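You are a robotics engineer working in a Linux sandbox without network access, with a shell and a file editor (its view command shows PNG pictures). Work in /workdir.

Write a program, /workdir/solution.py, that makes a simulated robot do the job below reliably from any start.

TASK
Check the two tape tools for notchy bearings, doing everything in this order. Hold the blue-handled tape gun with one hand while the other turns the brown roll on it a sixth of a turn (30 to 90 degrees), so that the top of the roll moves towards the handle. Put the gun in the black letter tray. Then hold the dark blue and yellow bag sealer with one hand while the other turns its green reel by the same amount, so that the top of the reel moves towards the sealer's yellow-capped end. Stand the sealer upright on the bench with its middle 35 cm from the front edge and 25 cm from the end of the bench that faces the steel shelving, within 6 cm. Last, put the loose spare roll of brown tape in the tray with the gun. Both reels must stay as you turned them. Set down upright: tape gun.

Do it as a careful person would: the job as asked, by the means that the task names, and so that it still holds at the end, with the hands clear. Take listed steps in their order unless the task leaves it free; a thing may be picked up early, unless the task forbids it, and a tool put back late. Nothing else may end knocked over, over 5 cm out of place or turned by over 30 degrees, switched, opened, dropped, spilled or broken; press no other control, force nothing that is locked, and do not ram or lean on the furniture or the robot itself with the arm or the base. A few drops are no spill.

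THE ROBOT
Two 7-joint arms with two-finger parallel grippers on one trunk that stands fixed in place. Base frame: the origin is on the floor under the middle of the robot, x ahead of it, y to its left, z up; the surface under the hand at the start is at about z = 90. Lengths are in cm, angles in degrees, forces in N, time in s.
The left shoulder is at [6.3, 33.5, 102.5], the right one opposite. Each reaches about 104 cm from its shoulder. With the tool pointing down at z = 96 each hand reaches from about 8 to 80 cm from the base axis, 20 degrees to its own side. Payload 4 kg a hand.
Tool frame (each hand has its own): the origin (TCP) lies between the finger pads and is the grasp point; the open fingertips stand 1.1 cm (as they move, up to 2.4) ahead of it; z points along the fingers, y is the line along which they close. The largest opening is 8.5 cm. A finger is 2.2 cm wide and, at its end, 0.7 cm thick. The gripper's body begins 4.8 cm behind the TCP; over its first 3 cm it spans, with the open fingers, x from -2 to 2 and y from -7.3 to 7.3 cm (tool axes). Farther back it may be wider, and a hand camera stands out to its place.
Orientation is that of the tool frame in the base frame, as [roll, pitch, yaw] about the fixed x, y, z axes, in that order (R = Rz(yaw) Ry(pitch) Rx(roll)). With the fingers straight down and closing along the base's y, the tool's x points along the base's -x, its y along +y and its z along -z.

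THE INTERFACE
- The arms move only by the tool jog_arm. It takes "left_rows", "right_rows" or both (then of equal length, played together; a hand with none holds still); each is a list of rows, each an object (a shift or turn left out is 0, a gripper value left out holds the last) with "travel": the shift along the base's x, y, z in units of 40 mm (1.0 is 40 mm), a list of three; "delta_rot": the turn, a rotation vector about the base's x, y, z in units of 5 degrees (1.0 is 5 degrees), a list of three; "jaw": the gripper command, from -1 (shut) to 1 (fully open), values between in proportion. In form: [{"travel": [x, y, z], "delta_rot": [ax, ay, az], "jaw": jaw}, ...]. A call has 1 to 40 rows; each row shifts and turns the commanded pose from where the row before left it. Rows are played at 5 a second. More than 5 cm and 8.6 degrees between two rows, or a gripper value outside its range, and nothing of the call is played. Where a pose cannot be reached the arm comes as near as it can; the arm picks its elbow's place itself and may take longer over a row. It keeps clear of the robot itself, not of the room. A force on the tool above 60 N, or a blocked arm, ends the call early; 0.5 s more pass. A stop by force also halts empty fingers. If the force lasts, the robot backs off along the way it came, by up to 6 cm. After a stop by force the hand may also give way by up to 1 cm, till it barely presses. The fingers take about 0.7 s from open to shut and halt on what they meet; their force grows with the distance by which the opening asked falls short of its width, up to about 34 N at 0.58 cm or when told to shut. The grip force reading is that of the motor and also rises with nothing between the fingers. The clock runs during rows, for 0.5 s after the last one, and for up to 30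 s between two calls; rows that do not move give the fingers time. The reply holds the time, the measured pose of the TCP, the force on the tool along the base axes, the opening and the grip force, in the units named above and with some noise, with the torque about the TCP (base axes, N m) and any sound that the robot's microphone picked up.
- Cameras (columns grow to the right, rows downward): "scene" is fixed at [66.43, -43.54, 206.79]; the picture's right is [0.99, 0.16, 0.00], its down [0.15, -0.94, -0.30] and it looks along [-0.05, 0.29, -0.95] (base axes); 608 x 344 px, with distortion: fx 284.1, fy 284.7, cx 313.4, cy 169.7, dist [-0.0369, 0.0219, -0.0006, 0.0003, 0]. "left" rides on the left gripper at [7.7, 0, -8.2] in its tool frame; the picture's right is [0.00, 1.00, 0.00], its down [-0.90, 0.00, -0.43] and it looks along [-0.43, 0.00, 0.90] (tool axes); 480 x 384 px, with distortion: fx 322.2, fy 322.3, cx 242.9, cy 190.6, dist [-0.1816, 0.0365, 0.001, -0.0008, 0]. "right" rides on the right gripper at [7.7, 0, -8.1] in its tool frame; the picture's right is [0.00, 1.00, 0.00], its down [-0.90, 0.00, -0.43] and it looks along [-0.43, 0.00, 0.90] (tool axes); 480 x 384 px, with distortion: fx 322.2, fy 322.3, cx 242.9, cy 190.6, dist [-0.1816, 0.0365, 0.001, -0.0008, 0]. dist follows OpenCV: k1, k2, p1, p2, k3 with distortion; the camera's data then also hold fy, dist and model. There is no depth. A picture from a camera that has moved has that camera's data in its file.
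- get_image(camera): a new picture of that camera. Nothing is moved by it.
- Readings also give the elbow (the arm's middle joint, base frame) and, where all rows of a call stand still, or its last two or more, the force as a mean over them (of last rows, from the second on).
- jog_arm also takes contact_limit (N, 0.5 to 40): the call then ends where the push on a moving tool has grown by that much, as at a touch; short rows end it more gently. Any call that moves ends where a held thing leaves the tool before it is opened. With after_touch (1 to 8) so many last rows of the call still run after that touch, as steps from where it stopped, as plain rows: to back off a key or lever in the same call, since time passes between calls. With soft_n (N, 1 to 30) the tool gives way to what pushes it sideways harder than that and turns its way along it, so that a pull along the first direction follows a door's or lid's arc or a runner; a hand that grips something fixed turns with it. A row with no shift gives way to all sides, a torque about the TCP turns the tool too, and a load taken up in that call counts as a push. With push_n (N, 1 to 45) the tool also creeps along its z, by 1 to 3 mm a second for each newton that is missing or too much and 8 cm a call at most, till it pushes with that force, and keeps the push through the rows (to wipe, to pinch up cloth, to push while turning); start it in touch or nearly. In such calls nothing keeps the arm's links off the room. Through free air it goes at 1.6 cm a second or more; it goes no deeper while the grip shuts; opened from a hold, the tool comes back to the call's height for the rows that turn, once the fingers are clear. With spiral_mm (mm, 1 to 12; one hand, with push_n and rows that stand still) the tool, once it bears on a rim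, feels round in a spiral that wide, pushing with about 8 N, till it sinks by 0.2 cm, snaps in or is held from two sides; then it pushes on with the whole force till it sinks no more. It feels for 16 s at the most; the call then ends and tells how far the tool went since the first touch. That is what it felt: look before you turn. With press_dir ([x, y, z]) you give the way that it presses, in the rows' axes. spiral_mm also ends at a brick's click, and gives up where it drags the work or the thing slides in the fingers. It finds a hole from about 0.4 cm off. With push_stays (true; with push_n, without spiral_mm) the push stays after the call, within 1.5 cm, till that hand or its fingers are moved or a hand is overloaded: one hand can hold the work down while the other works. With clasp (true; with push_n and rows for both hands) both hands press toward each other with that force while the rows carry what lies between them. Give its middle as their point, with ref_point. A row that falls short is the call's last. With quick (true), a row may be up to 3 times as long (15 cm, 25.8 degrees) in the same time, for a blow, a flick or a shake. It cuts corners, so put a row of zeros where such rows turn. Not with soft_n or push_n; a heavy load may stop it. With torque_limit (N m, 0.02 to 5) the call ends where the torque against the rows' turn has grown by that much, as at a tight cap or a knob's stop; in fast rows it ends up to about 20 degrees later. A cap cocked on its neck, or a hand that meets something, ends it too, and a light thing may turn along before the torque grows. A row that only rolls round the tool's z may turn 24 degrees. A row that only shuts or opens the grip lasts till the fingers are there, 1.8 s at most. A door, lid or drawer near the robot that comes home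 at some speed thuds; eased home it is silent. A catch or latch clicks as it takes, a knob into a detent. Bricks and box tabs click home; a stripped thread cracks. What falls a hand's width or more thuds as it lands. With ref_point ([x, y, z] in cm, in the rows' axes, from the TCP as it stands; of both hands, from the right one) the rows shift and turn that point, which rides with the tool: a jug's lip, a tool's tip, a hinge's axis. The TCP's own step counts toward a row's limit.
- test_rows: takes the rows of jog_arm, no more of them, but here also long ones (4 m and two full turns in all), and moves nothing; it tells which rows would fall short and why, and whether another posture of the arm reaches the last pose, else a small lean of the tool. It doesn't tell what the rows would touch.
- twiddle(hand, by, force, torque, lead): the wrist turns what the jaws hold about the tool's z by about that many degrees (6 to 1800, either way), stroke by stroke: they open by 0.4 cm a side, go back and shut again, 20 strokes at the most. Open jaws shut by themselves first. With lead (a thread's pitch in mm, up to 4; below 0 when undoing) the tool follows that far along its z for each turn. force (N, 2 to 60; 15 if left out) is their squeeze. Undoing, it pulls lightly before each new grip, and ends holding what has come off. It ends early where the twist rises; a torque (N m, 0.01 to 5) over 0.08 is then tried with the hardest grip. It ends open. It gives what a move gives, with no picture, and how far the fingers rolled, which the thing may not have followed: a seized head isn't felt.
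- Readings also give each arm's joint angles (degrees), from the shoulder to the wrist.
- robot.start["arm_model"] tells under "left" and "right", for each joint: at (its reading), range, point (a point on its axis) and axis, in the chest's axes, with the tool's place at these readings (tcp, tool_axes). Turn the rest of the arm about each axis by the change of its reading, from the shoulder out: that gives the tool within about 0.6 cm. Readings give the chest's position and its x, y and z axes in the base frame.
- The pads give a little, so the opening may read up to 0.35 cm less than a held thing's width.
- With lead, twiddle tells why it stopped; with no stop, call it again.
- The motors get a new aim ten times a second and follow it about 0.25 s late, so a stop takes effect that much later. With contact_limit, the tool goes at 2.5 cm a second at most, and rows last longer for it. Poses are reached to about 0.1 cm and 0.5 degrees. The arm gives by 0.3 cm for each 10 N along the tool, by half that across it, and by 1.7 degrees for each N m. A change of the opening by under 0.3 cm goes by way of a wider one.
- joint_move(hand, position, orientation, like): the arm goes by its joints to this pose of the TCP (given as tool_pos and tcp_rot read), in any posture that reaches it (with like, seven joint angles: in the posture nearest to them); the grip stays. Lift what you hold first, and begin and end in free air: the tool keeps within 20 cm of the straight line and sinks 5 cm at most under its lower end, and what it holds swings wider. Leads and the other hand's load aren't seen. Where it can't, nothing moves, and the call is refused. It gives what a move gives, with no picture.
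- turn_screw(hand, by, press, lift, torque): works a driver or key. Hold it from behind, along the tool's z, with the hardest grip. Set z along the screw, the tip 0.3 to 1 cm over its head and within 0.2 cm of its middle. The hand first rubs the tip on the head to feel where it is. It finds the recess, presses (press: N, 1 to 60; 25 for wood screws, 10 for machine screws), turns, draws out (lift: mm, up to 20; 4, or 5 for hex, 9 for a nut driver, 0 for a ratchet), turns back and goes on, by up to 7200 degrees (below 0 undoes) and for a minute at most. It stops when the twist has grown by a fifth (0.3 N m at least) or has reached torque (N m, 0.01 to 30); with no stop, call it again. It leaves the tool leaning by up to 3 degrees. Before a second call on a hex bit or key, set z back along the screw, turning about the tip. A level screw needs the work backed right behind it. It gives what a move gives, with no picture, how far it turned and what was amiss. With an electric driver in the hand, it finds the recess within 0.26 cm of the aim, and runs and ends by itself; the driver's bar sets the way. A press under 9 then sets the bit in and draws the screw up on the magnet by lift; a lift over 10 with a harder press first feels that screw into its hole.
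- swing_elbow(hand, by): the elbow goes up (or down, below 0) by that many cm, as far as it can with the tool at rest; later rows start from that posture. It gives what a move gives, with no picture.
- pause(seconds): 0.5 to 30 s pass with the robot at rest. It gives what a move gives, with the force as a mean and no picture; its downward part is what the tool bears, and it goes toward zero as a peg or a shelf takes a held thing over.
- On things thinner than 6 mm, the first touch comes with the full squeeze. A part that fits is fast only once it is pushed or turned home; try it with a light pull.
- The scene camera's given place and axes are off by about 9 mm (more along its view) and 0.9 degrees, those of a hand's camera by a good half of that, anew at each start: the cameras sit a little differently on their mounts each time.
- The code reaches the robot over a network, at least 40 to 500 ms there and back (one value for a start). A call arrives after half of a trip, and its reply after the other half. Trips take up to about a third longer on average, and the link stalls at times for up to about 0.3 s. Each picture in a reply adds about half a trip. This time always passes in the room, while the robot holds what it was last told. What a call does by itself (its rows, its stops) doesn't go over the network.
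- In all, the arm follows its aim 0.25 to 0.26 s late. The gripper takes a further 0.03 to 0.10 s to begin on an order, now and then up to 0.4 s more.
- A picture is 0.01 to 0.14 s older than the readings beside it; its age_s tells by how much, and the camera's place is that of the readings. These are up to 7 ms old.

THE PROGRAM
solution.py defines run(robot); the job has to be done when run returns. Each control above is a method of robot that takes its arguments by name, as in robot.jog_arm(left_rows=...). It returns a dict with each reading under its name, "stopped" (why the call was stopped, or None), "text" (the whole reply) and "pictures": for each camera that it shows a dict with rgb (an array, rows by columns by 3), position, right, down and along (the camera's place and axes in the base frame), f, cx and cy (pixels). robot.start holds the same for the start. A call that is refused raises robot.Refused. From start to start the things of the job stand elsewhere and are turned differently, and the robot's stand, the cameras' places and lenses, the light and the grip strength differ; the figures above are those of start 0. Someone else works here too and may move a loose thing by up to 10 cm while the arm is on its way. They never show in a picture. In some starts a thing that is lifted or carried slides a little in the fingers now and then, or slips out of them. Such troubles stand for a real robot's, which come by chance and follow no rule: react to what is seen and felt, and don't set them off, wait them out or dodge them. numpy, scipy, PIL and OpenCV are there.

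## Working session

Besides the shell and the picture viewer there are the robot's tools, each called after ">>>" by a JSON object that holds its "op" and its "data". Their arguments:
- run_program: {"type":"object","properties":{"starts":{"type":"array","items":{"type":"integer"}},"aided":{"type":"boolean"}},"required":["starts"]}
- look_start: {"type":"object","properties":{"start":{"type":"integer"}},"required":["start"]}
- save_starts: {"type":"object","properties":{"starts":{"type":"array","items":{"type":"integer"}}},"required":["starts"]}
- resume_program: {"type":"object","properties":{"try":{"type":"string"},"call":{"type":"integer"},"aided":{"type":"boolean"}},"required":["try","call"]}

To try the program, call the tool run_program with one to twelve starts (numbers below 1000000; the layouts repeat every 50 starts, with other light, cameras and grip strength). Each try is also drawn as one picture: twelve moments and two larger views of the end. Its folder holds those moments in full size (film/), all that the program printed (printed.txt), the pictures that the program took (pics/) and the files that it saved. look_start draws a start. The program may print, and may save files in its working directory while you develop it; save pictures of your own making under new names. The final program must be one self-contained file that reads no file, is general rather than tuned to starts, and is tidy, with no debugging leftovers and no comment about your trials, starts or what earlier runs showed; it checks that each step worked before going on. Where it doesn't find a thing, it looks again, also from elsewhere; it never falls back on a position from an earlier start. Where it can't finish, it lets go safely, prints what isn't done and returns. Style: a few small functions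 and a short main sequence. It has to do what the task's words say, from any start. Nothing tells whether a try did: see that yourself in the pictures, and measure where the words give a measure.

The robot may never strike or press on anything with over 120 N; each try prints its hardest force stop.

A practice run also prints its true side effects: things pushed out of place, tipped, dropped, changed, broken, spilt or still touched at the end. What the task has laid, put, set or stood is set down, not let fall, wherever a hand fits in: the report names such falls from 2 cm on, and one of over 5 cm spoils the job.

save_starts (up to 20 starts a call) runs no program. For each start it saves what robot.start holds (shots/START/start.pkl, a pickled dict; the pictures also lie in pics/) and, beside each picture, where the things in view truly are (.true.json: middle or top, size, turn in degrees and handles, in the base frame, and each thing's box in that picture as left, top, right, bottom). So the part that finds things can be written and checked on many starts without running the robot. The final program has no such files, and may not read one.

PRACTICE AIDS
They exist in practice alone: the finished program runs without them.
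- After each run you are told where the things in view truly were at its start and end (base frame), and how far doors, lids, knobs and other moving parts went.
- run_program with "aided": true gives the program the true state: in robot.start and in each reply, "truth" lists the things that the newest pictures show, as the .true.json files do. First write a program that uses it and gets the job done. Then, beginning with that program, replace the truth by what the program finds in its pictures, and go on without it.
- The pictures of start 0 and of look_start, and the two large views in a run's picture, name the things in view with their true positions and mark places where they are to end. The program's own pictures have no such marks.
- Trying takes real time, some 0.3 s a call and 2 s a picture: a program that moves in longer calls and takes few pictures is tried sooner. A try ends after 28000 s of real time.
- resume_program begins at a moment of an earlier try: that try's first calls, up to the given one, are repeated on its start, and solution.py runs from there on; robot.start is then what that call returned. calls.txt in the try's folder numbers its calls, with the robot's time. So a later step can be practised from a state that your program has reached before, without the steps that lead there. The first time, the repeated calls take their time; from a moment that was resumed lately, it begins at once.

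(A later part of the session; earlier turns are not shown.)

```bash
cd /workdir && cat src/d_plan.py
```

```text
# ---------------------------------------------------------------- reach and clearance

UPPER_ARM, FOREARM, WRIST_TO_TCP = 42.08, 31.43, 30.95
FULL_REACH = 72.6
CLEAR_Z = BENCH_Z + 19   # a hand this high is above everything within reach
TRAVEL_Z = BENCH_Z + 28
FINGERTIP = 2.35         # of the shut fingers, ahead of the TCP


def shoulder(hand):
    return np.array([6.2, 33.5 * SIDE[hand], 102.5])


def wrist(tool):
    return tool[..., :3, 3] - WRIST_TO_TCP * tool[..., :3, 2]


def posture(hand, tool):
    """Joint angles that reach a tool pose with the elbow up, and the elbow's place."""
    x, z = tool[..., :3, 0], tool[..., :3, 2]
    w = wrist(tool) - shoulder(hand)
    span = np.clip(length(w), 11, UPPER_ARM + FOREARM - 0.1)
    heading = np.arctan2(w[..., 1], w[..., 0])
    bend = np.arccos((span ** 2 - UPPER_ARM ** 2 - FOREARM ** 2) / (2 * UPPER_ARM * FOREARM))
    pitch = np.arccos(w[..., 2] / length(w)) - np.arctan2(FOREARM * np.sin(bend), UPPER_ARM + FOREARM * np.cos(bend))
    upper, fore = (np.stack([np.cos(heading) * np.sin(a), np.sin(heading) * np.sin(a), np.cos(a)], -1)
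                   for a in (pitch, pitch + bend))
    hinge = np.stack([-np.sin(heading), np.cos(heading), 0 * heading], -1)
    axis = np.cross(fore, z)
    outward = np.cross(z, axis)
    twist = np.arctan2(dot(np.cross(hinge, axis), fore), dot(hinge, axis))
    roll = np.arctan2(dot(np.cross(outward, x), z), dot(outward, x))
    flex = np.arccos(np.clip(dot(fore, z), -1, 1))
    side = SIDE[hand]
    joints = np.stack([-side * heading, pitch, 0 * pitch, bend, side * twist, flex, side * roll], -1)
    return np.degrees(joints), shoulder(hand) + UPPER_ARM * upper


def strain(hand, tool):
    """0 for an easy pose, growing towards the arm's limits, infinite beyond them."""
    joints = abs(posture(hand, tool)[0])
    span = length(wrist(tool) - shoulder(hand))
    used = np.stack([(span - 62) / (FULL_REACH - 62), (38 - span) / 9, (26 - wrist(tool)[..., 0]) / 10,
                     (joints[..., 4] - 80) / 45, (joints[..., 5] - 95) / 14, (30 - joints[..., 5]) / 18,
                     (joints[..., 6] - 110) / 45], -1).clip(0)
    return np.where(used.max(-1) > 1, np.inf, (used ** 2).sum(-1))


def raised(hand, tool, height):
    """The tool pose lifted to at least this height, and drawn in as far as the reach demands."""
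    tool = moved(tool, UP * np.maximum(height - tool[..., 2, 3:], 0))
    w = wrist(tool) - shoulder(hand)
    allowed = np.sqrt(np.maximum((FULL_REACH - 2) ** 2 - w[..., 2:] ** 2, 0))
    level = w * (1, 1, 0)
    return moved(tool, level * np.minimum(allowed / length(level)[..., None] - 1, 0))


def way_out(hand, tool):
    """Two poses by which open fingers leave a grip: just off the thing, then above everything."""
    y = tool[..., :3, 1]
    off = moved(tool, 4.5 * (UP - y * y[..., 2:]))
    back = np.maximum(CLEAR_Z - off[..., 2, 3:], 3) / np.maximum(-off[..., 2:3, 2], 0.5)
    return off, raised(hand, moved(off, -back * off[..., :3, 2]), CLEAR_Z)


CAMERA = shift(7.7, 0, -8.15) @ spin("y", -25.5) @ spin("z", 90)  # in the tool frame


def viewing(hand, tool, target):
    """A pose, turned like this one, from which the hand's camera has the target in full view."""
    camera = tool @ CAMERA
    ray = camera[:3, 2] - 0.1 * camera[:3, 1]
    return raised(hand, moved(tool, target - 26 * ray - camera[:3, 3]), CLEAR_Z + 1)


def overview(hand):
    return standing(47, 23 * SIDE[hand], -90, BENCH_Z + 42) @ spin("x", 45) @ DOWN


def hand_balls(opening):
    """Balls (x, y, z, radius) that cover the gripper, its camera and the wrist."""
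    half = opening / 2
    tip = FINGERTIP - 1.25 * (opening / 8.5) ** 2
    finger = [(half + 0.35, tip - 0.45, 0.5), (half + 0.6, tip - 2, 0.7),
              (half + 1.1, tip - 3.8, 1.1), (half * 0.55 + 3.4, -4.2, 1.2), (5.9, -6.6, 1.4)]
    balls = [(x * (1.2 - min(r, 1.2)), side * y, z, r) for y, z, r in finger for x in (-1, 1) for side in (-1, 1)]
    balls += [(0, y, -6.8, 2.3) for y in (-3, 0, 3)] + [(0, 0, z, 4.5) for z in range(-12, -33, -4)]
    balls += [(8.3, 0, -9.5, 2.5), (6.5, -2.5, -17, 3), (6.5, 2.5, -17, 3)]
    return np.unique(np.array(balls, float), axis=0)


def arm_balls(hand, tool, opening):
    balls = hand_balls(opening)
    elbow = posture(hand, tool)[1]
    links = np.vstack([np.linspace(shoulder(hand), elbow, 8), np.linspace(elbow, wrist(tool), 7)])
    return np.vstack([apply(tool, balls[:, :3]), links]), np.r_[balls[:, 3], np.full(len(links), 5.0)]


def outline(thing):
    """Points round a thing's footprint, in its own frame."""
    points = []
    for x, y, half_x, half_y, radius, _ in thing.blocks:
        corners = np.array([(1, 1), (-1, 1), (-1, -1), (1, -1), (1, 1)]) * (half_x, half_y)
        edge = np.vstack([np.linspace(a, b, int(length(b - a) / 1.5) + 1, endpoint=False)
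                          for a, b in zip(corners, corners[1:])])
        core = edge.clip(radius - corners[0], corners[0] - radius)
        edge = core + (edge - core) * radius / np.maximum(length(edge - core), 1e-6)[:, None]
        points.append(np.c_[edge + (x, y), np.zeros(len(edge))])
    return np.vstack(points)


def distance_to(things, points):
    """Distance of each point from the nearest of these things."""
    nearest = np.full(points.shape[:-1], 99.0)
    for thing in things:
        local = apply(np.linalg.inv(thing.pose), points)
        for x, y, half_x, half_y, radius, top in thing.blocks:
            aside = np.hypot(np.maximum(abs(local[..., 0] - x) - half_x + radius, 0),
                             np.maximum(abs(local[..., 1] - y) - half_y + radius, 0)) - radius
            nearest = np.minimum(nearest, np.hypot(np.maximum(aside, 0), np.maximum(local[..., 2] - top, 0)))
    return nearest


def hand_gap(things, tool, opening):
    balls = hand_balls(opening)
    centres = apply(tool, balls[:, :3])
    return (np.minimum(distance_to(things, centres), centres[..., 2] - BENCH_Z + 0.5) - balls[:, 3]).min(-1)


def crowding(gap, least, ample):
    """0 with ample room, growing as the gap narrows, infinite below the least."""
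    return np.where(gap < least, np.inf, 3 * (np.maximum(ample - gap, 0) / (ample - least)) ** 2)


def grip_costs(hand, thing, tool, others):
    """How awkward it is to take or leave a thing at these tool poses."""
    cost = strain(hand, tool)
    fine = np.isfinite(cost)
    if fine.any():
        at = tool[fine]
        off, above = way_out(hand, at)
        stages = [at, (at + off) / 2, off, (2 * off + above) / 3, (off + 2 * above) / 3]
        gap = np.min([hand_gap(others, stage, thing.opening) for stage in stages], 0)
        cost[fine] += crowding(gap, 0.6, 2.0) + (strain(hand, off) + strain(hand, above)) / 4
    return cost


# ---------------------------------------------------------------- planning

@dataclass
class Carry:
    hand: str
    grip: np.ndarray
    path: np.ndarray  # poses of the thing, from where it stands to where it is set down
    cost: float
    easy = 16.0       # the cost up to which no better spot is looked for


@dataclass
class Turn:
    hand: str         # the one that holds
    grip: np.ndarray
    finger: np.ndarray  # the other hand's pose in mid-stroke, in the thing's frame
    cost: float
    easy = 4.0


def other(hand):
    return HANDS[hand == "left"]


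def carry_path(hand, thing, grip, start, goal, others):
    """The cheapest way for a held thing that stays low and clear, with its cost."""
    best, best_cost = None, np.inf
    a, b = start[:3, 3], goal[:3, 3]
    turn = wrap(yaw_of(goal) - yaw_of(start))
    part = np.linspace(0, 1, int(max(length(b - a) / 2.5, abs(turn) / 8)) + 4)
    aside = np.cross(UP, b - a) / max(length(b - a), 1)
    footprint = outline(thing)
    heights = BENCH_Z + np.array([2.5, 7.0, 8.7, 17.5])
    for yaw, bow in product((turn, turn - np.copysign(360, turn)), (0, -8, 8, -16, 16)):
        places = a + part[:, None] * (b - a) + bow * np.sin(np.pi * part)[:, None] * aside
        levels = standing(places[:, 0], places[:, 1], yaw_of(start) + yaw * part, heights[:, None])
        free = ((distance_to(others, apply(levels, footprint)).min(-1) > 1.5)
                & (hand_gap(others, levels @ grip, thing.width) > 1.5))
        free[:, [0, -1]] = True
        free = np.logical_and.accumulate(free[::-1])[::-1]
        if not free[-1].all():
            continue
        level = free.argmax(0)
        level = np.maximum(level[1:], level[:-1])
        steps = np.arange(len(level))
        path = np.stack([levels[level, steps], levels[level, steps + 1]], 1).reshape(-1, 4, 4)
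        roll = posture(hand, path @ grip)[0][:, 6]
        cost = (strain(hand, path @ grip).max() / 2 + abs(bow) / 16 + abs(yaw) / 180
                + (heights[level] - heights[0]).max() / 4 + (heights[level] - heights[0]).mean() / 4)
        if cost < best_cost and abs(np.diff(roll)).max() < 60:
            best, best_cost = np.concatenate([start[None], path, goal[None]]), cost
    return best, best_cost


def plan_carry(thing, start, goals, goal_costs, others, hands=HANDS):
    """Choose a hand, a grip and one of the goals, or return None."""
    options = []
    for hand in hands:
        taking = thing.grip_costs + grip_costs(hand, thing, start @ thing.grips, others)
        for g in np.argsort(taking)[:24]:
            if np.isfinite(taking[g]):
                cost = taking[g] + goal_costs + grip_costs(hand, thing, goals @ thing.grips[g], others)
                cost += abs(wrap(yaw_of(goals) - yaw_of(start))) / 180
                options += [(cost[k], hand, g, k) for k in np.argsort(cost)[:3] if np.isfinite(cost[k])]
    best = None
    for rank, (cost, hand, g, k) in enumerate(sorted(options)[:30]):
        if best and rank > 5:
            break
        path, path_cost = carry_path(hand, thing, thing.grips[g], start, goals[k], others)
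        if path is not None and (best is None or cost + path_cost < best.cost):
            best = Carry(hand, thing.grips[g], path, cost + path_cost)
    return best


STROKE = 60.0  # degrees


def reel_stroke(thing, finger):
    """The way of a shut fingertip that rolls the reel's top towards -y: tool poses and the rim's
    normals, in the thing's frame. The tip bears with one edge, then flat, then with the other edge."""
    y, z, radius, _ = thing.reel
    middle = np.arctan2(finger[1, 3] - y, finger[2, 3] - z)
    tangent = np.array([0, np.cos(middle), -np.sin(middle)])
    flat = 1.1 * abs(tangent @ finger[:3, 0]) + 0.7 * abs(tangent @ finger[:3, 1])
    along = np.linspace(1, -1, 9) * radius * np.radians(STROKE) / 2
    angle = middle + (along - along.clip(-flat, flat)) / radius
    normals = np.stack([0 * angle, np.sin(angle), np.cos(angle)], -1)
    offsets = radius * (normals - normals[4]) + along.clip(-flat, flat)[:, None] * tangent
    return moved(np.tile(finger, (9, 1, 1)), offsets), normals


def finger_way(hand, tools, normals):
    """Poses by which the turning hand comes to the rim and leaves it again."""
    near, off = moved(tools[0], 2.5 * normals[0]), moved(tools[-1], 2.5 * normals[-1])
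    away = -5 * tools[0, :3, 2]
    return raised(hand, moved(near, away), CLEAR_Z), near, off, raised(hand, moved(off, away), CLEAR_Z)


def plan_turn(thing, pose, others):
    """Choose the holding hand, its grip and the pose of the turning hand, or return None."""
    y, z, radius, max_lean = thing.reel
    angle, lean, roll = grid((35, 50), range(-max_lean, max_lean + 1, 15), (-90, 0, 90))
    fingers = (shift(0, y, z) @ spin("x", -angle) @ shift(z=radius + 0.6 * abs(np.sin(np.radians(lean))))
               @ spin("y", lean) @ spin("z", roll + 180) @ DOWN @ shift(z=-FINGERTIP))
    fingers[:, 0, 3] = np.sin(np.radians(lean)) * (FINGERTIP + 0.4)
    best = None
    for hand in HANDS:
        turner = other(hand)
        holding = thing.grip_costs + grip_costs(hand, thing, pose @ thing.grips, others)
        turning = abs(lean) / 20 + 0.3 * (roll == 0) + strain(turner, pose @ fingers)
        costs = holding[:, None] + turning
        for index in np.argsort(costs, None)[:40]:
            g, f = np.unravel_index(index, costs.shape)
            if not costs[g, f] < (best.cost if best else np.inf):
                break
            tools, normals = reel_stroke(thing, fingers[f])
            tools, normals = pose @ tools, normals @ pose[:3, :3].T
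            way = np.array([tools[0], tools[-1], *finger_way(turner, tools, normals)])
            held, held_radii = arm_balls(hand, pose @ thing.grips[g], thing.width)
            apart = min((length(centres[:, None] - held) - radii[:, None] - held_radii).min()
                        for centres, radii in (arm_balls(turner, tool, 0) for tool in way))
            cost = (costs[g, f] + strain(turner, way).max() / 2 + crowding(apart, 2.5, 6.0)
                    + crowding(hand_gap(others, way, 0).min(), 1.5, 3.0))
            if cost < (best.cost if best else np.inf):
                best = Turn(hand, thing.grips[g], fingers[f], cost)
    return best


def bench_spots(thing, corner, others, xs, ys, yaws):
    """Poses on the free bench, given from its corner, and how crowded each is."""
    spots = corner @ standing(*grid(xs, ys, yaws), 0.0)
    points = apply(spots, outline(thing))
    gap = np.minimum(distance_to(others, points).min(-1), apply(np.linalg.inv(corner), points)[..., :2].min((-1, -2)))
    for item in others:
        half = np.max([np.abs(block[:2]) + block[2:4] for block in item.blocks], 0)
        gap[(abs(apply(np.linalg.inv(item.pose), spots[:, :3, 3])[:, :2]) < half).all(-1)] = 0
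    cost = crowding(gap, 2.0, 5.0)
    return spots[np.isfinite(cost)], cost[np.isfinite(cost)]


def plan_relay(thing, corner, others, plan_next):
    """A carry to a free spot on the bench from which the next step can be done, or None."""
    spots, costs = bench_spots(thing, corner, others, range(10, 36, 5), range(20, 86, 5), range(0, 360, 20))
    costs += length(spots[:, :3, 3] - thing.pose[:3, 3]) / 30 + abs(wrap(yaw_of(spots) - yaw_of(thing.pose))) / 180
    for hand in HANDS:
        costs += (thing.grip_costs + strain(hand, spots[:, None] @ thing.grips)).min(-1).clip(0, 6)
    best, found = None, 0
    for k in np.argsort(costs)[:150]:
        carry = plan_carry(thing, thing.pose, spots[k:k + 1], costs[k:k + 1], others)
        following = carry and plan_next(spots[k])
        if following:
            carry.cost += following.cost
            best = carry if best is None or carry.cost < best.cost else best
            found += 1
            if found == 6:
                break
    return best


def tray_spots(thing, tray, others, yaws):
    """Poses on the tray's floor, and how crowded each is."""
    x, y, yaw = grid(np.arange(-7.5, 8, 1.25), np.arange(-10, 10.1, 2), yaws)
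    local = standing(x, y, yaw, TRAY_FLOOR[2])
    points = apply(local, outline(thing))
    gap = np.minimum((TRAY_FLOOR[:2] - abs(points[..., :2])).min((-1, -2)),
                     distance_to(others, apply(tray.pose, points)).min(-1))
    cost = crowding(gap, 1.0, 3.0)
    return tray.pose @ local[np.isfinite(cost)], cost[np.isfinite(cost)]


def cost_to_follow(thing, spots, follower, tray):
    """For each of a thing's spots in the tray, how awkward it is to put the follower in as well."""
    places, costs = tray_spots(follower, tray, [], [0])
    tools = places[:, None] @ follower.grips
    costs = costs[:, None] + follower.grip_costs + np.minimum(*(grip_costs(h, follower, tools, [tray]) for h in HANDS))
    place, grip = np.nonzero(np.isfinite(costs) & (costs <= np.sort(costs)[:, 5:6]))
    tools, costs = tools[place, grip], costs[place, grip]
    footprints = apply(places, outline(follower))
    result = np.full(len(spots), np.inf)
    for k, spot in enumerate(spots):
        there = [Thing(thing.name, thing.blocks, pose=spot)]
        cost = costs + crowding(distance_to(there, footprints).min(-1), 1.5, 3.0)[place]
        fine = np.argsort(cost)[:min(np.isfinite(cost).sum(), 20)]
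        if len(fine):
            gap = np.minimum(*(hand_gap(there, moved(tools[fine], UP * h), follower.opening) for h in (0, 4.5)))
            result[k] = (cost[fine] + crowding(gap, 1.2, 2.5)).min()
    return result
```

```bash
cd /workdir && cat src/e_act.py dev/truthcell.py
```

```text
# ---------------------------------------------------------------- the arms

class Arms:
    """The robot's controls in terms of poses, with its latest readings."""

    def __init__(self, robot):
        self.robot = robot
        self.reading = robot.start

    def call(self, control, **arguments):
        try:
            reply = getattr(self.robot, control)(**arguments)
        except self.robot.Refused as refusal:
            raise Trouble(f"{control} was refused: {refusal}") from None
        if "left_tool_pos" in reply:
            self.reading = reply
        return reply

    def pose(self, hand):
        pose = shift(*self.reading[f"{hand}_tool_pos"])
        pose[:3, :3] = Rotation.from_euler("xyz", self.reading[f"{hand}_tcp_rot"], degrees=True).as_matrix()
        return pose

    def width(self, hand):
        return self.reading[f"{hand}_gripper_width"]

    def force(self, hand):
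        """The force on the hand, as a mean over a short rest."""
        return np.array(self.call("pause", seconds=0.6)[f"{hand}_force"])

    def fingers(self, hand, width):
        self.call("jog_arm", **{f"{hand}_rows": [{"jaw": float(np.clip(width / 4.26 - 1, -1, 1))}]})

    def jog(self, hand, poses, speed, start=None, **options):
        """Move along straight legs at this speed in cm/s; return why the robot stopped, if it did."""
        rows, at = [], self.pose(hand) if start is None else start
        for pose in poses:
            travel, turn = pose[:3, 3] - at[:3, 3], rotation_between(at, pose)
            count = int(np.ceil(max(length(travel) / (speed / 5), length(turn) / min(8, speed * 0.7)) - 1e-6))
            rows += [{"travel": (travel / count / 4).tolist(), "delta_rot": (turn / count / 5).tolist()}
                     for _ in range(count)]
            at = pose
        for first in range(0, len(rows), 40):
            stopped = self.call("jog_arm", **{f"{hand}_rows": rows[first:first + 40]}, **options)["stopped"]
            if stopped:
                return stopped
        return None

    def follow(self, hand, poses, speed=15, **options):
        """Jog through these poses and make sure of having arrived."""
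        stopped = self.jog(hand, poses, speed, **options)
        at = self.pose(hand)
        if stopped or length(at[:3, 3] - poses[-1][:3, 3]) > 1.0 or length(rotation_between(at, poses[-1])) > 4:
            raise Trouble(f"the {hand} hand did not arrive: {stopped or 'out of reach'}")

    def travel(self, hand, goal):
        """Take an empty hand that is clear of the things to another such pose."""
        if length(self.pose(hand)[:3, 3] - goal[:3, 3]) < 0.3 and length(rotation_between(self.pose(hand), goal)) < 1:
            return
        if self.pose(hand)[2, 3] < TRAVEL_Z - 1:
            self.jog(hand, [raised(hand, self.pose(hand), TRAVEL_Z)], 20)
        over = raised(hand, goal, TRAVEL_Z)
        angles = Rotation.from_matrix(over[:3, :3]).as_euler("xyz", degrees=True)
        self.call("joint_move", hand=hand, position=over[:3, 3].tolist(), orientation=angles.tolist(),
                  like=posture(hand, over)[0].tolist())
        self.follow(hand, [goal], 20)

    def park(self, hand):
        self.travel(hand, standing(33, 47 * SIDE[hand], -90, TRAVEL_Z + 4) @ spin("x", 15) @ DOWN)


# ---------------------------------------------------------------- handling

def grasp(cell, thing, plan):
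    arms, hand = cell.arms, plan.hand
    tool = thing.pose @ plan.grip
    off, above = way_out(hand, tool)
    cell.exits[hand] = [above]
    arms.follow(hand, [above])
    arms.fingers(hand, thing.opening)
    cell.exits[hand] = [off, above]
    arms.follow(hand, [off, tool], 2.5, contact_limit=7)
    arms.fingers(hand, 0)
    if abs(arms.width(hand) - thing.width) > 0.5:
        raise Trouble(f"the fingers closed on {arms.width(hand):.1f} cm, not on the {thing.name}")


def release(cell, thing, hand):
    cell.arms.fingers(hand, thing.opening)
    off, above = cell.exits[hand] = way_out(hand, cell.arms.pose(hand))
    cell.arms.follow(hand, [off], 8)
    cell.arms.follow(hand, [above])
    del cell.exits[hand]


def carry(cell, thing, plan):
    """Lift the held thing, take it along the planned path and set it down by touch."""
    arms, hand = cell.arms, plan.hand
    tools = plan.path @ plan.grip
    arms.follow(hand, tools[1:2], 5)
    arms.follow(hand, tools[2:-1], 12)
    if not arms.jog(hand, [moved(tools[-1], -1.5 * UP)], 2, contact_limit=thing.weight + 2):
        raise Trouble(f"the {thing.name} found no support")
    thing.pose = plan.path[-1]


def turn_reel(cell, thing, plan):
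    """Roll the reel with the free hand's shut fingertips, keeping a steady push on its rim."""
    arms, hand = cell.arms, other(plan.hand)
    tools, normals = reel_stroke(thing, plan.finger)
    tools, normals = thing.pose @ tools, normals @ thing.pose[:3, :3].T
    before, near, off, after = finger_way(hand, tools, normals)
    arms.travel(hand, before)
    cell.peek(hand, "before")
    arms.fingers(hand, 0)
    cell.exits[hand] = [before]
    arms.follow(hand, [near], 2.5, contact_limit=5)
    idle = arms.force(hand)
    cell.exits[hand] = [near, before]
    if not arms.jog(hand, [moved(tools[0], -2 * normals[0])], 1, contact_limit=3):
        raise Trouble(f"the fingertips did not meet the reel of the {thing.name}")
    for k in range(len(tools)):
        for _ in range(5):
            force = arms.force(hand) - idle
            push = force @ normals[k]
            cell.log(k, force, push, normals[k])
            if abs(push - REEL_PUSH) < 1.5:
                break
            arms.jog(hand, [moved(tools[k], normals[k] * np.clip(0.045 * (push - REEL_PUSH), -0.3, 0.3))], 1, tools[k])
        if k + 1 < len(tools):
            arms.jog(hand, [tools[k + 1]], 1, tools[k])
    arms.follow(hand, [moved(arms.pose(hand), 2.5 * normals[-1])], 3)
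    arms.follow(hand, [after])
    del cell.exits[hand]
    arms.fingers(hand, 8.5)
    cell.peek(hand, "after")
    arms.park(hand)


REEL_PUSH = 5.0


def choose(cell, thing, plan_for):
    """The plan for a step, or a carry to a better spot if it is too awkward from here."""
    plan = plan_for(thing.pose)
    if plan is None or plan.cost > plan.easy:
        relay = plan_relay(thing, cell.corner, cell.besides(thing), plan_for)
        if relay and (plan is None or plan_for(relay.path[-1]).cost < plan.cost - 3):
            return relay, False
    if plan is None:
        raise GiveUp(f"no hand can do this with the {thing.name} where it stands")
    return plan, True


def perform(cell, thing, plan_for):
    for _ in range(8):
        plan, final = choose(cell, thing, plan_for)
        cell.arms.park(other(plan.hand))
        planned = thing.pose
        cell.look_closely(thing, plan)
        if length(thing.pose[:3, 3] - planned[:3, 3]) > 2:
            continue
        grasp(cell, thing, plan)
        (turn_reel if isinstance(plan, Turn) else carry)(cell, thing, plan)
        release(cell, thing, plan.hand)
        cell.look_closely(thing, plan)
        if final:
            return


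def check_reel(cell, thing):
    perform(cell, thing, lambda pose: plan_turn(thing, pose, cell.besides(thing)))


def put_in_tray(cell, thing, follower=None):
    rest = [t for t in cell.besides(thing) if t not in (cell.tray, follower)]
    spots, costs = tray_spots(thing, cell.tray, rest, range(0, 360, 10 if follower else 30))
    if follower:
        costs += cost_to_follow(thing, spots, follower, cell.tray)
        spots, costs = spots[np.isfinite(costs)], costs[np.isfinite(costs)]
    perform(cell, thing, lambda pose: plan_carry(thing, pose, spots, costs, cell.besides(thing)))


def stand_on_bench(cell, thing):
    spots, costs = bench_spots(thing, cell.corner, cell.besides(thing), [35], [25], range(0, 360, 15))
    perform(cell, thing, lambda pose: plan_carry(thing, pose, spots, costs, cell.besides(thing)))


def run(robot):
    cell = Cell(robot)
    cell.survey()
    check_reel(cell, cell.gun)
    put_in_tray(cell, cell.gun, cell.roll)
    check_reel(cell, cell.sealer)
    stand_on_bench(cell, cell.sealer)
    put_in_tray(cell, cell.roll)
    cell.survey()
import pickle
NAMES={'tape gun':'tape gun','bag sealer':'bag neck sealer','spare roll':'parcel tape roll','letter tray':'returns card tray'}
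class LogArms(Arms):
    def __init__(s,robot):
        super().__init__(robot); s.truth={}; s.n=0; s.calls=0; s.take(robot.start)
    def take(s,rep):
        ch=[]
        for t in rep.get('truth',[]):
            o=s.truth.get(t['name']); s.truth[t['name']]=t
            if o and 'centre' in t and t['name'] in NAMES.values() and (np.abs(np.subtract(o['centre'],t['centre'])).max()>0.25 or abs(wrap(o['yaw']-t['yaw']))>1.5 or abs(o['tilt']-t['tilt'])>1.5): ch.append('%s %s y%s t%s'%(t['name'][:8],t['centre'],t['yaw'],t['tilt']))
            if o and 'now' in t and 'reel' in t['name'] and abs(o['now']-t['now'])>0.3: ch.append('%s now %s'%(t['name'],t['now']))
        return ch
    def call(s,control,**a):
        rep=super().call(control,**a); ch=s.take(rep); s.calls+=1
        h=a.get('hand') or ('left' if 'left_rows' in a else 'right' if 'right_rows' in a else None)
        r=s.reading; extra=[l for l in rep['text'].split('\n') if l.split(':')[0] not in r or 'sound' in l or 'hear' in l] if control!='get_image' else []
        print('#%d %.1f %s'%(s.calls,r['time_s'],control[:5]),*((h[0],r[h+'_tool_pos'],'F',r[h+'_force'],'T',r[h+'_ft_torque'],'w',r[h+'_gripper_width']) if h else ()),'STOP '+rep['stopped'][:110] if rep['stopped'] else '',*['>>'+c for c in ch],*[e[:100] for e in extra if not e.startswith('stopped')],*['%s=%s'%(k,str(v)[:90]) for k,v in rep.items() if not k.startswith(('left_','right_','chest','left joints','right joints')) and k not in('stopped','text','time_s','truth','pictures')])
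        return rep
    def snap(s,cam,tag):
        rep=s.call('get_image',camera=cam); pic=rep['pictures'][cam]
        pickle.dump({'pic':pic,'truth':dict(s.truth),'cam':cam,'tag':tag,'last':{k:v for k,v in s.reading.items() if k not in('pictures','truth','arm_model')}},open(f'v{s.n:03d}_{cam}_{tag}.pkl','wb')); s.n+=1
class Cell:
    def __init__(s,robot):
        s.arms=LogArms(robot); s.things=s.gun,s.sealer,s.roll,s.tray=tape_gun(),bag_sealer(),spare_roll(),letter_tray(); s.exits={}
    def besides(s,t): return [x for x in s.things if x is not t]
    def update(s):
        for th in s.things:
            t=s.arms.truth[NAMES[th.name]]; th.pose=standing(t['centre'][0],t['centre'][1],t['yaw'],t['foot_top_z'][0])
        b=s.arms.truth['packing bench end']['top']; s.corner=standing(b[0]-43.5,b[1]-21.5,0)
    def survey(s):
        for h in HANDS: s.arms.travel(h,overview(h)); s.arms.fingers(h,8.6)
        for c in('left','right','scene'): s.arms.snap(c,'survey')
        s.update()
    def look_closely(s,thing,plan):
        print('LOOK',thing.name,type(plan).__name__,plan.hand,round(plan.cost,1))
        s.arms.travel(plan.hand,viewing(plan.hand,thing.pose@plan.grip,thing.pose[:3,3]+UP*thing.blocks[0][5]*0.6))
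        s.arms.snap(plan.hand,thing.name.split()[1]); s.update()
    def peek(s,h,tag): s.arms.snap(h,tag)
    def log(s,k,f,push,n): print('   reel',k,'push %.1f side %.1f'%(push,length(f-push*n)))
```

View /workdir/start0/pics/000_scene.png

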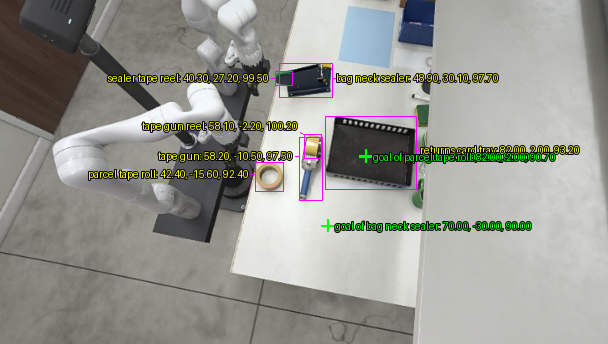

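```bash
cd /workdir && ls runs runs/007_start3 runs/008_start42 && cat dev/plan_test.py dev/mont.py dev/cal.py dev/rect.py dev/e3.py
```

```text
runs:
004_start0
005_start3
006_start3
007_start3
008_start20
008_start3
008_start42

runs/007_start3:
calls.txt
film
film.png
pics
printed.txt
solution.py
v000_left_survey.pkl
v001_right_survey.pkl
v002_scene_survey.pkl
v003_right_gun.pkl
v004_left_before.pkl
v005_left_after.pkl
v006_right_gun.pkl
v007_right_gun.pkl
v008_right_gun.pkl
v009_left_sealer.pkl
v010_right_before.pkl
v011_right_after.pkl
v012_left_sealer.pkl
v013_left_sealer.pkl
v014_left_sealer.pkl
v015_right_sealer.pkl
v016_right_sealer.pkl

runs/008_start42:
calls.txt
film
film.png
pics
printed.txt
solution.py
v000_right_grip.pkl
v001_right_grip.pkl
v002_left_grip.pkl
v003_left_grip.pkl
import json,sys,time
exec(''.join(open(f'/workdir/src/{n}.py').read() for n in ['a_geom','b_models','d_plan']))
NAMES={'tape gun':'tape gun','bag sealer':'bag neck sealer','spare roll':'parcel tape roll','letter tray':'returns card tray'}
def layout(s):
    T={}
    for c in ['scene','left','right']:
        for t in json.load(open(f'/workdir/shots/{s}/pics/000_{c}.true.json'))['things']: T.setdefault(t['name'],t)
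    things=[tape_gun(),bag_sealer(),spare_roll(),letter_tray()]
    for th in things:
        t=T[NAMES[th.name]]; th.pose=standing(t['centre'][0],t['centre'][1],t['yaw'])
    b=T['packing bench end']['top']
    return things,standing(b[0]-43.5,b[1]-21.5,0)
def P(p): return '(%.0f,%.0f,%.0f)'%(p[0,3],p[1,3],yaw_of(p))
def step(th,things,corner,plan,limit=6):
    others=[t for t in things if t is not th]; p=plan(th.pose); s=''
    if p is None or p.cost>limit+3:
        r=plan_relay(th,corner,others,plan)
        if r is not None and (p is None or plan(r.path[-1]).cost+2<p.cost):
            th.pose=r.path[-1]; s='relay%s%s h%.0f '%(r.hand[0],P(th.pose),r.path[:,2,3].max()-90); p=plan(th.pose)
    if p is None: return s+'FAIL'
    s+='%s%.1f'%(p.hand[0],p.cost)
    if isinstance(p,Carry): th.pose=p.path[-1]; s+=P(th.pose)+'h%.0f'%(p.path[:,2,3].max()-90)
    return s
def sim(s,things,corner):
    gun,sealer,roll,tray=things; O=lambda th:[t for t in things if t is not th]; out=[]; t0=time.time()
    out.append(step(gun,things,corner,lambda p:plan_turn(gun,p,O(gun)),3))
    sp,c=tray_spots(gun,tray,[sealer,roll],range(0,360,10)); c=c+cost_to_follow(gun,sp,roll,tray); sp,c=sp[np.isfinite(c)],c[np.isfinite(c)]
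    out.append(step(gun,things,corner,lambda p:plan_carry(gun,p,sp,c,O(gun)),14))
    out.append(step(sealer,things,corner,lambda p:plan_turn(sealer,p,O(sealer)),3))
    sp,c=bench_spots(sealer,corner,O(sealer),[35],[25],range(0,360,15))
    out.append(step(sealer,things,corner,lambda p:plan_carry(sealer,p,sp,c,O(sealer)),9))
    sp,c=tray_spots(roll,tray,[gun,sealer],range(0,360,30))
    out.append(step(roll,things,corner,lambda p:plan_carry(roll,p,sp,c,O(roll)),9))
    print(s,' | '.join(out),'%.0fs'%(time.time()-t0),flush=True)
if __name__=='__main__':
    for s in eval(sys.argv[1]): sim(s,*layout(s))
import sys,glob,pickle,numpy as np,cv2
def mont(ims,cols,out,scale=1.0):
    ims=[cv2.resize(i,None,fx=scale,fy=scale,interpolation=cv2.INTER_CUBIC if scale>1 else cv2.INTER_AREA) if scale!=1 else i for i in ims]
    h=max(i.shape[0] for i in ims); w=max(i.shape[1] for i in ims); rows=(len(ims)+cols-1)//cols
    W=np.zeros((h*rows,w*cols,3),np.uint8)
    for k,i in enumerate(ims): W[(k//cols)*h:(k//cols)*h+i.shape[0],(k%cols)*w:(k%cols)*w+i.shape[1]]=i
    cv2.imwrite(out,W[...,::-1])
if __name__=='__main__':
    ims=[]
    for f in sorted(glob.glob(sys.argv[1])):
        im=pickle.load(open(f,'rb'))['pic']['rgb'].copy(); cv2.putText(im,f.split('/')[-1][:-4],(3,14),0,0.5,(255,0,0),1); ims.append(im)
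    mont(ims,int(sys.argv[2]),'dev/out.png',float(sys.argv[3]) if len(sys.argv)>3 else 1)
import sys,glob,pickle,numpy as np,cv2
from scipy.spatial.transform import Rotation as Rot
from scipy.optimize import least_squares
def load(pat): return [pickle.load(open(f,'rb')) for f in sorted(glob.glob(pat))]
def K(p): return np.array([[p['f'],0,p['cx']],[0,p['fy'],p['cy']],[0,0,1]])
def campose(p,d=np.zeros(6)):
    R=np.column_stack([p['right'],p['down'],p['along']]); U,_,V=np.linalg.svd(R); R=U@V
    return p['position']+R@d[:3], R@Rot.from_rotvec(np.radians(d[3:])).as_matrix()
def rays(p,uv):
    n=cv2.undistortPointsIter(np.asarray(uv,float).reshape(-1,1,2),K(p),np.asarray(p['dist'],float),None,None,(3,30,1e-8)).reshape(-1,2)
    n=np.c_[n,np.ones(len(n))]; return n/np.linalg.norm(n,axis=1)[:,None]
def proj(p,X,d=np.zeros(6)):
    c,R=campose(p,d); Y=(X-c)@R; x=Y[...,0]/Y[...,2]; y=Y[...,1]/Y[...,2]; k1,k2,p1,p2,k3=p['dist']; r=x*x+y*y; g=1+k1*r+k2*r*r
    return np.stack([p['f']*(x*g+2*p1*x*y+p2*(r+2*x*x))+p['cx'],p['fy']*(y*g+p1*(r+2*y*y)+2*p2*x*y)+p['cy']],-1)
def calibrate(V,verbose=True):
    sift=cv2.SIFT_create(contrastThreshold=0.012); F=[]
    for v in V:
        g=cv2.cvtColor(v['pic']['rgb'],cv2.COLOR_RGB2GRAY); m=np.full(g.shape,255,np.uint8); m[250:,:175]=0; m[250:,320:]=0
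        k,de=sift.detectAndCompute(g,m); F.append((rays(v['pic'],[q.pt for q in k]),de))
    M=[]
    for i in range(len(V)):
        for j in range(i):
            mm=[a for a,b in cv2.BFMatcher().knnMatch(F[i][1],F[j][1],k=2) if a.distance<0.75*b.distance]
            if mm: M.append((i,j,F[i][0][[a.queryIdx for a in mm]],F[j][0][[a.trainIdx for a in mm]]))
    def res(d):
        out=[]
        for i,j,a,b in M:
            ci,Ri=campose(V[i]['pic'],d); cj,Rj=campose(V[j]['pic'],d); t=cj-ci; t/=np.linalg.norm(t)
            A=a@Ri.T; B=b@Rj.T; na=np.cross(t,A); nb=np.cross(t,B)
            out.append(322*np.sum(na*B,1)/np.sqrt((na**2).sum(1)+(nb**2).sum(1)))
        return np.r_[np.concatenate(out),d/0.5*0.3]
    d=np.zeros(6)
    for fs in (5,2,1,0.5): d=least_squares(res,d,loss='cauchy',f_scale=fs).x
    r=res(d)
    if verbose: print('cal',d.round(2),len(r),(abs(r)<1).sum(),np.median(abs(r)).round(2))
    return d
if __name__=='__main__':
    for pat in sys.argv[1:]: calibrate(load(pat))
from cal import *
from mont import mont
def objframe(t):
    return np.array([t['centre'][0],t['centre'][1],90.0]),Rot.from_euler('z',t['yaw'],degrees=True).as_matrix()
def rectify(v,d,name,plane,val,lo,hi,s=36):
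    o,R=objframe(v['truth'][name])
    a=np.arange(lo[0],hi[0],1/s); b=np.arange(hi[1],lo[1],-1/s); A,B=np.meshgrid(a,b)
    X=np.stack([np.full_like(A,val),A,B],-1) if plane=='x' else np.stack([B,A,np.full_like(A,val)],-1) if plane=='z' else np.stack([A,np.full_like(A,val),B],-1)
    uv=proj(v['pic'],X@R.T+o,d).astype(np.float32)
    im=cv2.remap((255*(v['pic']['rgb']/255.)**0.65).astype(np.uint8),uv[...,0],uv[...,1],cv2.INTER_CUBIC)
    g=im.copy()
    for k in range(int(np.ceil(lo[0])),int(hi[0])+1):
        u=int(round((k-lo[0])*s)); cv2.line(g,(u,0),(u,im.shape[0]),(255,0,0) if k%5==0 else (0,200,255),1)
    for k in range(int(np.ceil(lo[1])),int(hi[1])+1):
        u=int(round((hi[1]-k)*s)); cv2.line(g,(0,u),(im.shape[1],u),(255,0,0) if k%5==0 else (0,200,255),1)
    im=cv2.addWeighted(im,0.65,g,0.35,0)
    for k in range(int(np.ceil(lo[0])),int(hi[0])+1): 
        if k%2==0: cv2.putText(im,str(k),(int((k-lo[0])*s)-6,im.shape[0]-4),0,0.4,(255,0,0),1)
    for k in range(int(np.ceil(lo[1])),int(hi[1])+1):
        if k%2==0: cv2.putText(im,str(k),(2,int((hi[1]-k)*s)+4),0,0.4,(255,0,0),1)
    return im
def trial(cell,thing,hand,grip,tag,opening):
    A=cell.arms; cell.update(); print('TRIAL',tag)
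    tool=thing.pose@grip; off,above=way_out(hand,tool)
    off=moved(tool,-5*tool[:3,2]) if thing is cell.gun else off
    if A.pose(hand)[2,3]>114: A.travel(hand,above)
    A.fingers(hand,opening)
    A.jog(hand,[off],10); A.jog(hand,[tool],2.5,contact_limit=7)
    A.fingers(hand,0); print('   grip force',A.reading[hand+'_finger_force'])
    A.snap(hand,'grip')
    A.jog(hand,[moved(tool,3*UP)],5); A.force(hand)
    A.jog(hand,[moved(tool,[-5,0,3]),moved(tool,[0,0,3])],12); A.force(hand); print('   grip force',A.reading[hand+'_finger_force'])
    A.jog(hand,[moved(tool,-UP)],2.5,contact_limit=thing.weight+2)
    A.fingers(hand,opening); A.jog(hand,[off,above],15)
def run(robot):
    cell=Cell(robot); cell.arms.park('left')
    for y,z,t in [(2.0,7.0,35),(1.8,6.5,50)]:
        trial(cell,cell.gun,'right',shift(-0.4,y,z)@spin('x',t)@DOWN,f'gun {y} {z} {t}',8.5)
    cell.arms.park('right')
    for y,z,t in [(-1,12.9,10),(-1,11.8,10)]:
        trial(cell,cell.sealer,'left',shift(0,y,z)@spin('x',t)@DOWN,f'sealer {y} {z} {t}',6)
```

```bash
cd /workdir && python dev/mont.py 'runs/007_start3/v0*.pkl' 4 0.9
```

```text
(no output)
```

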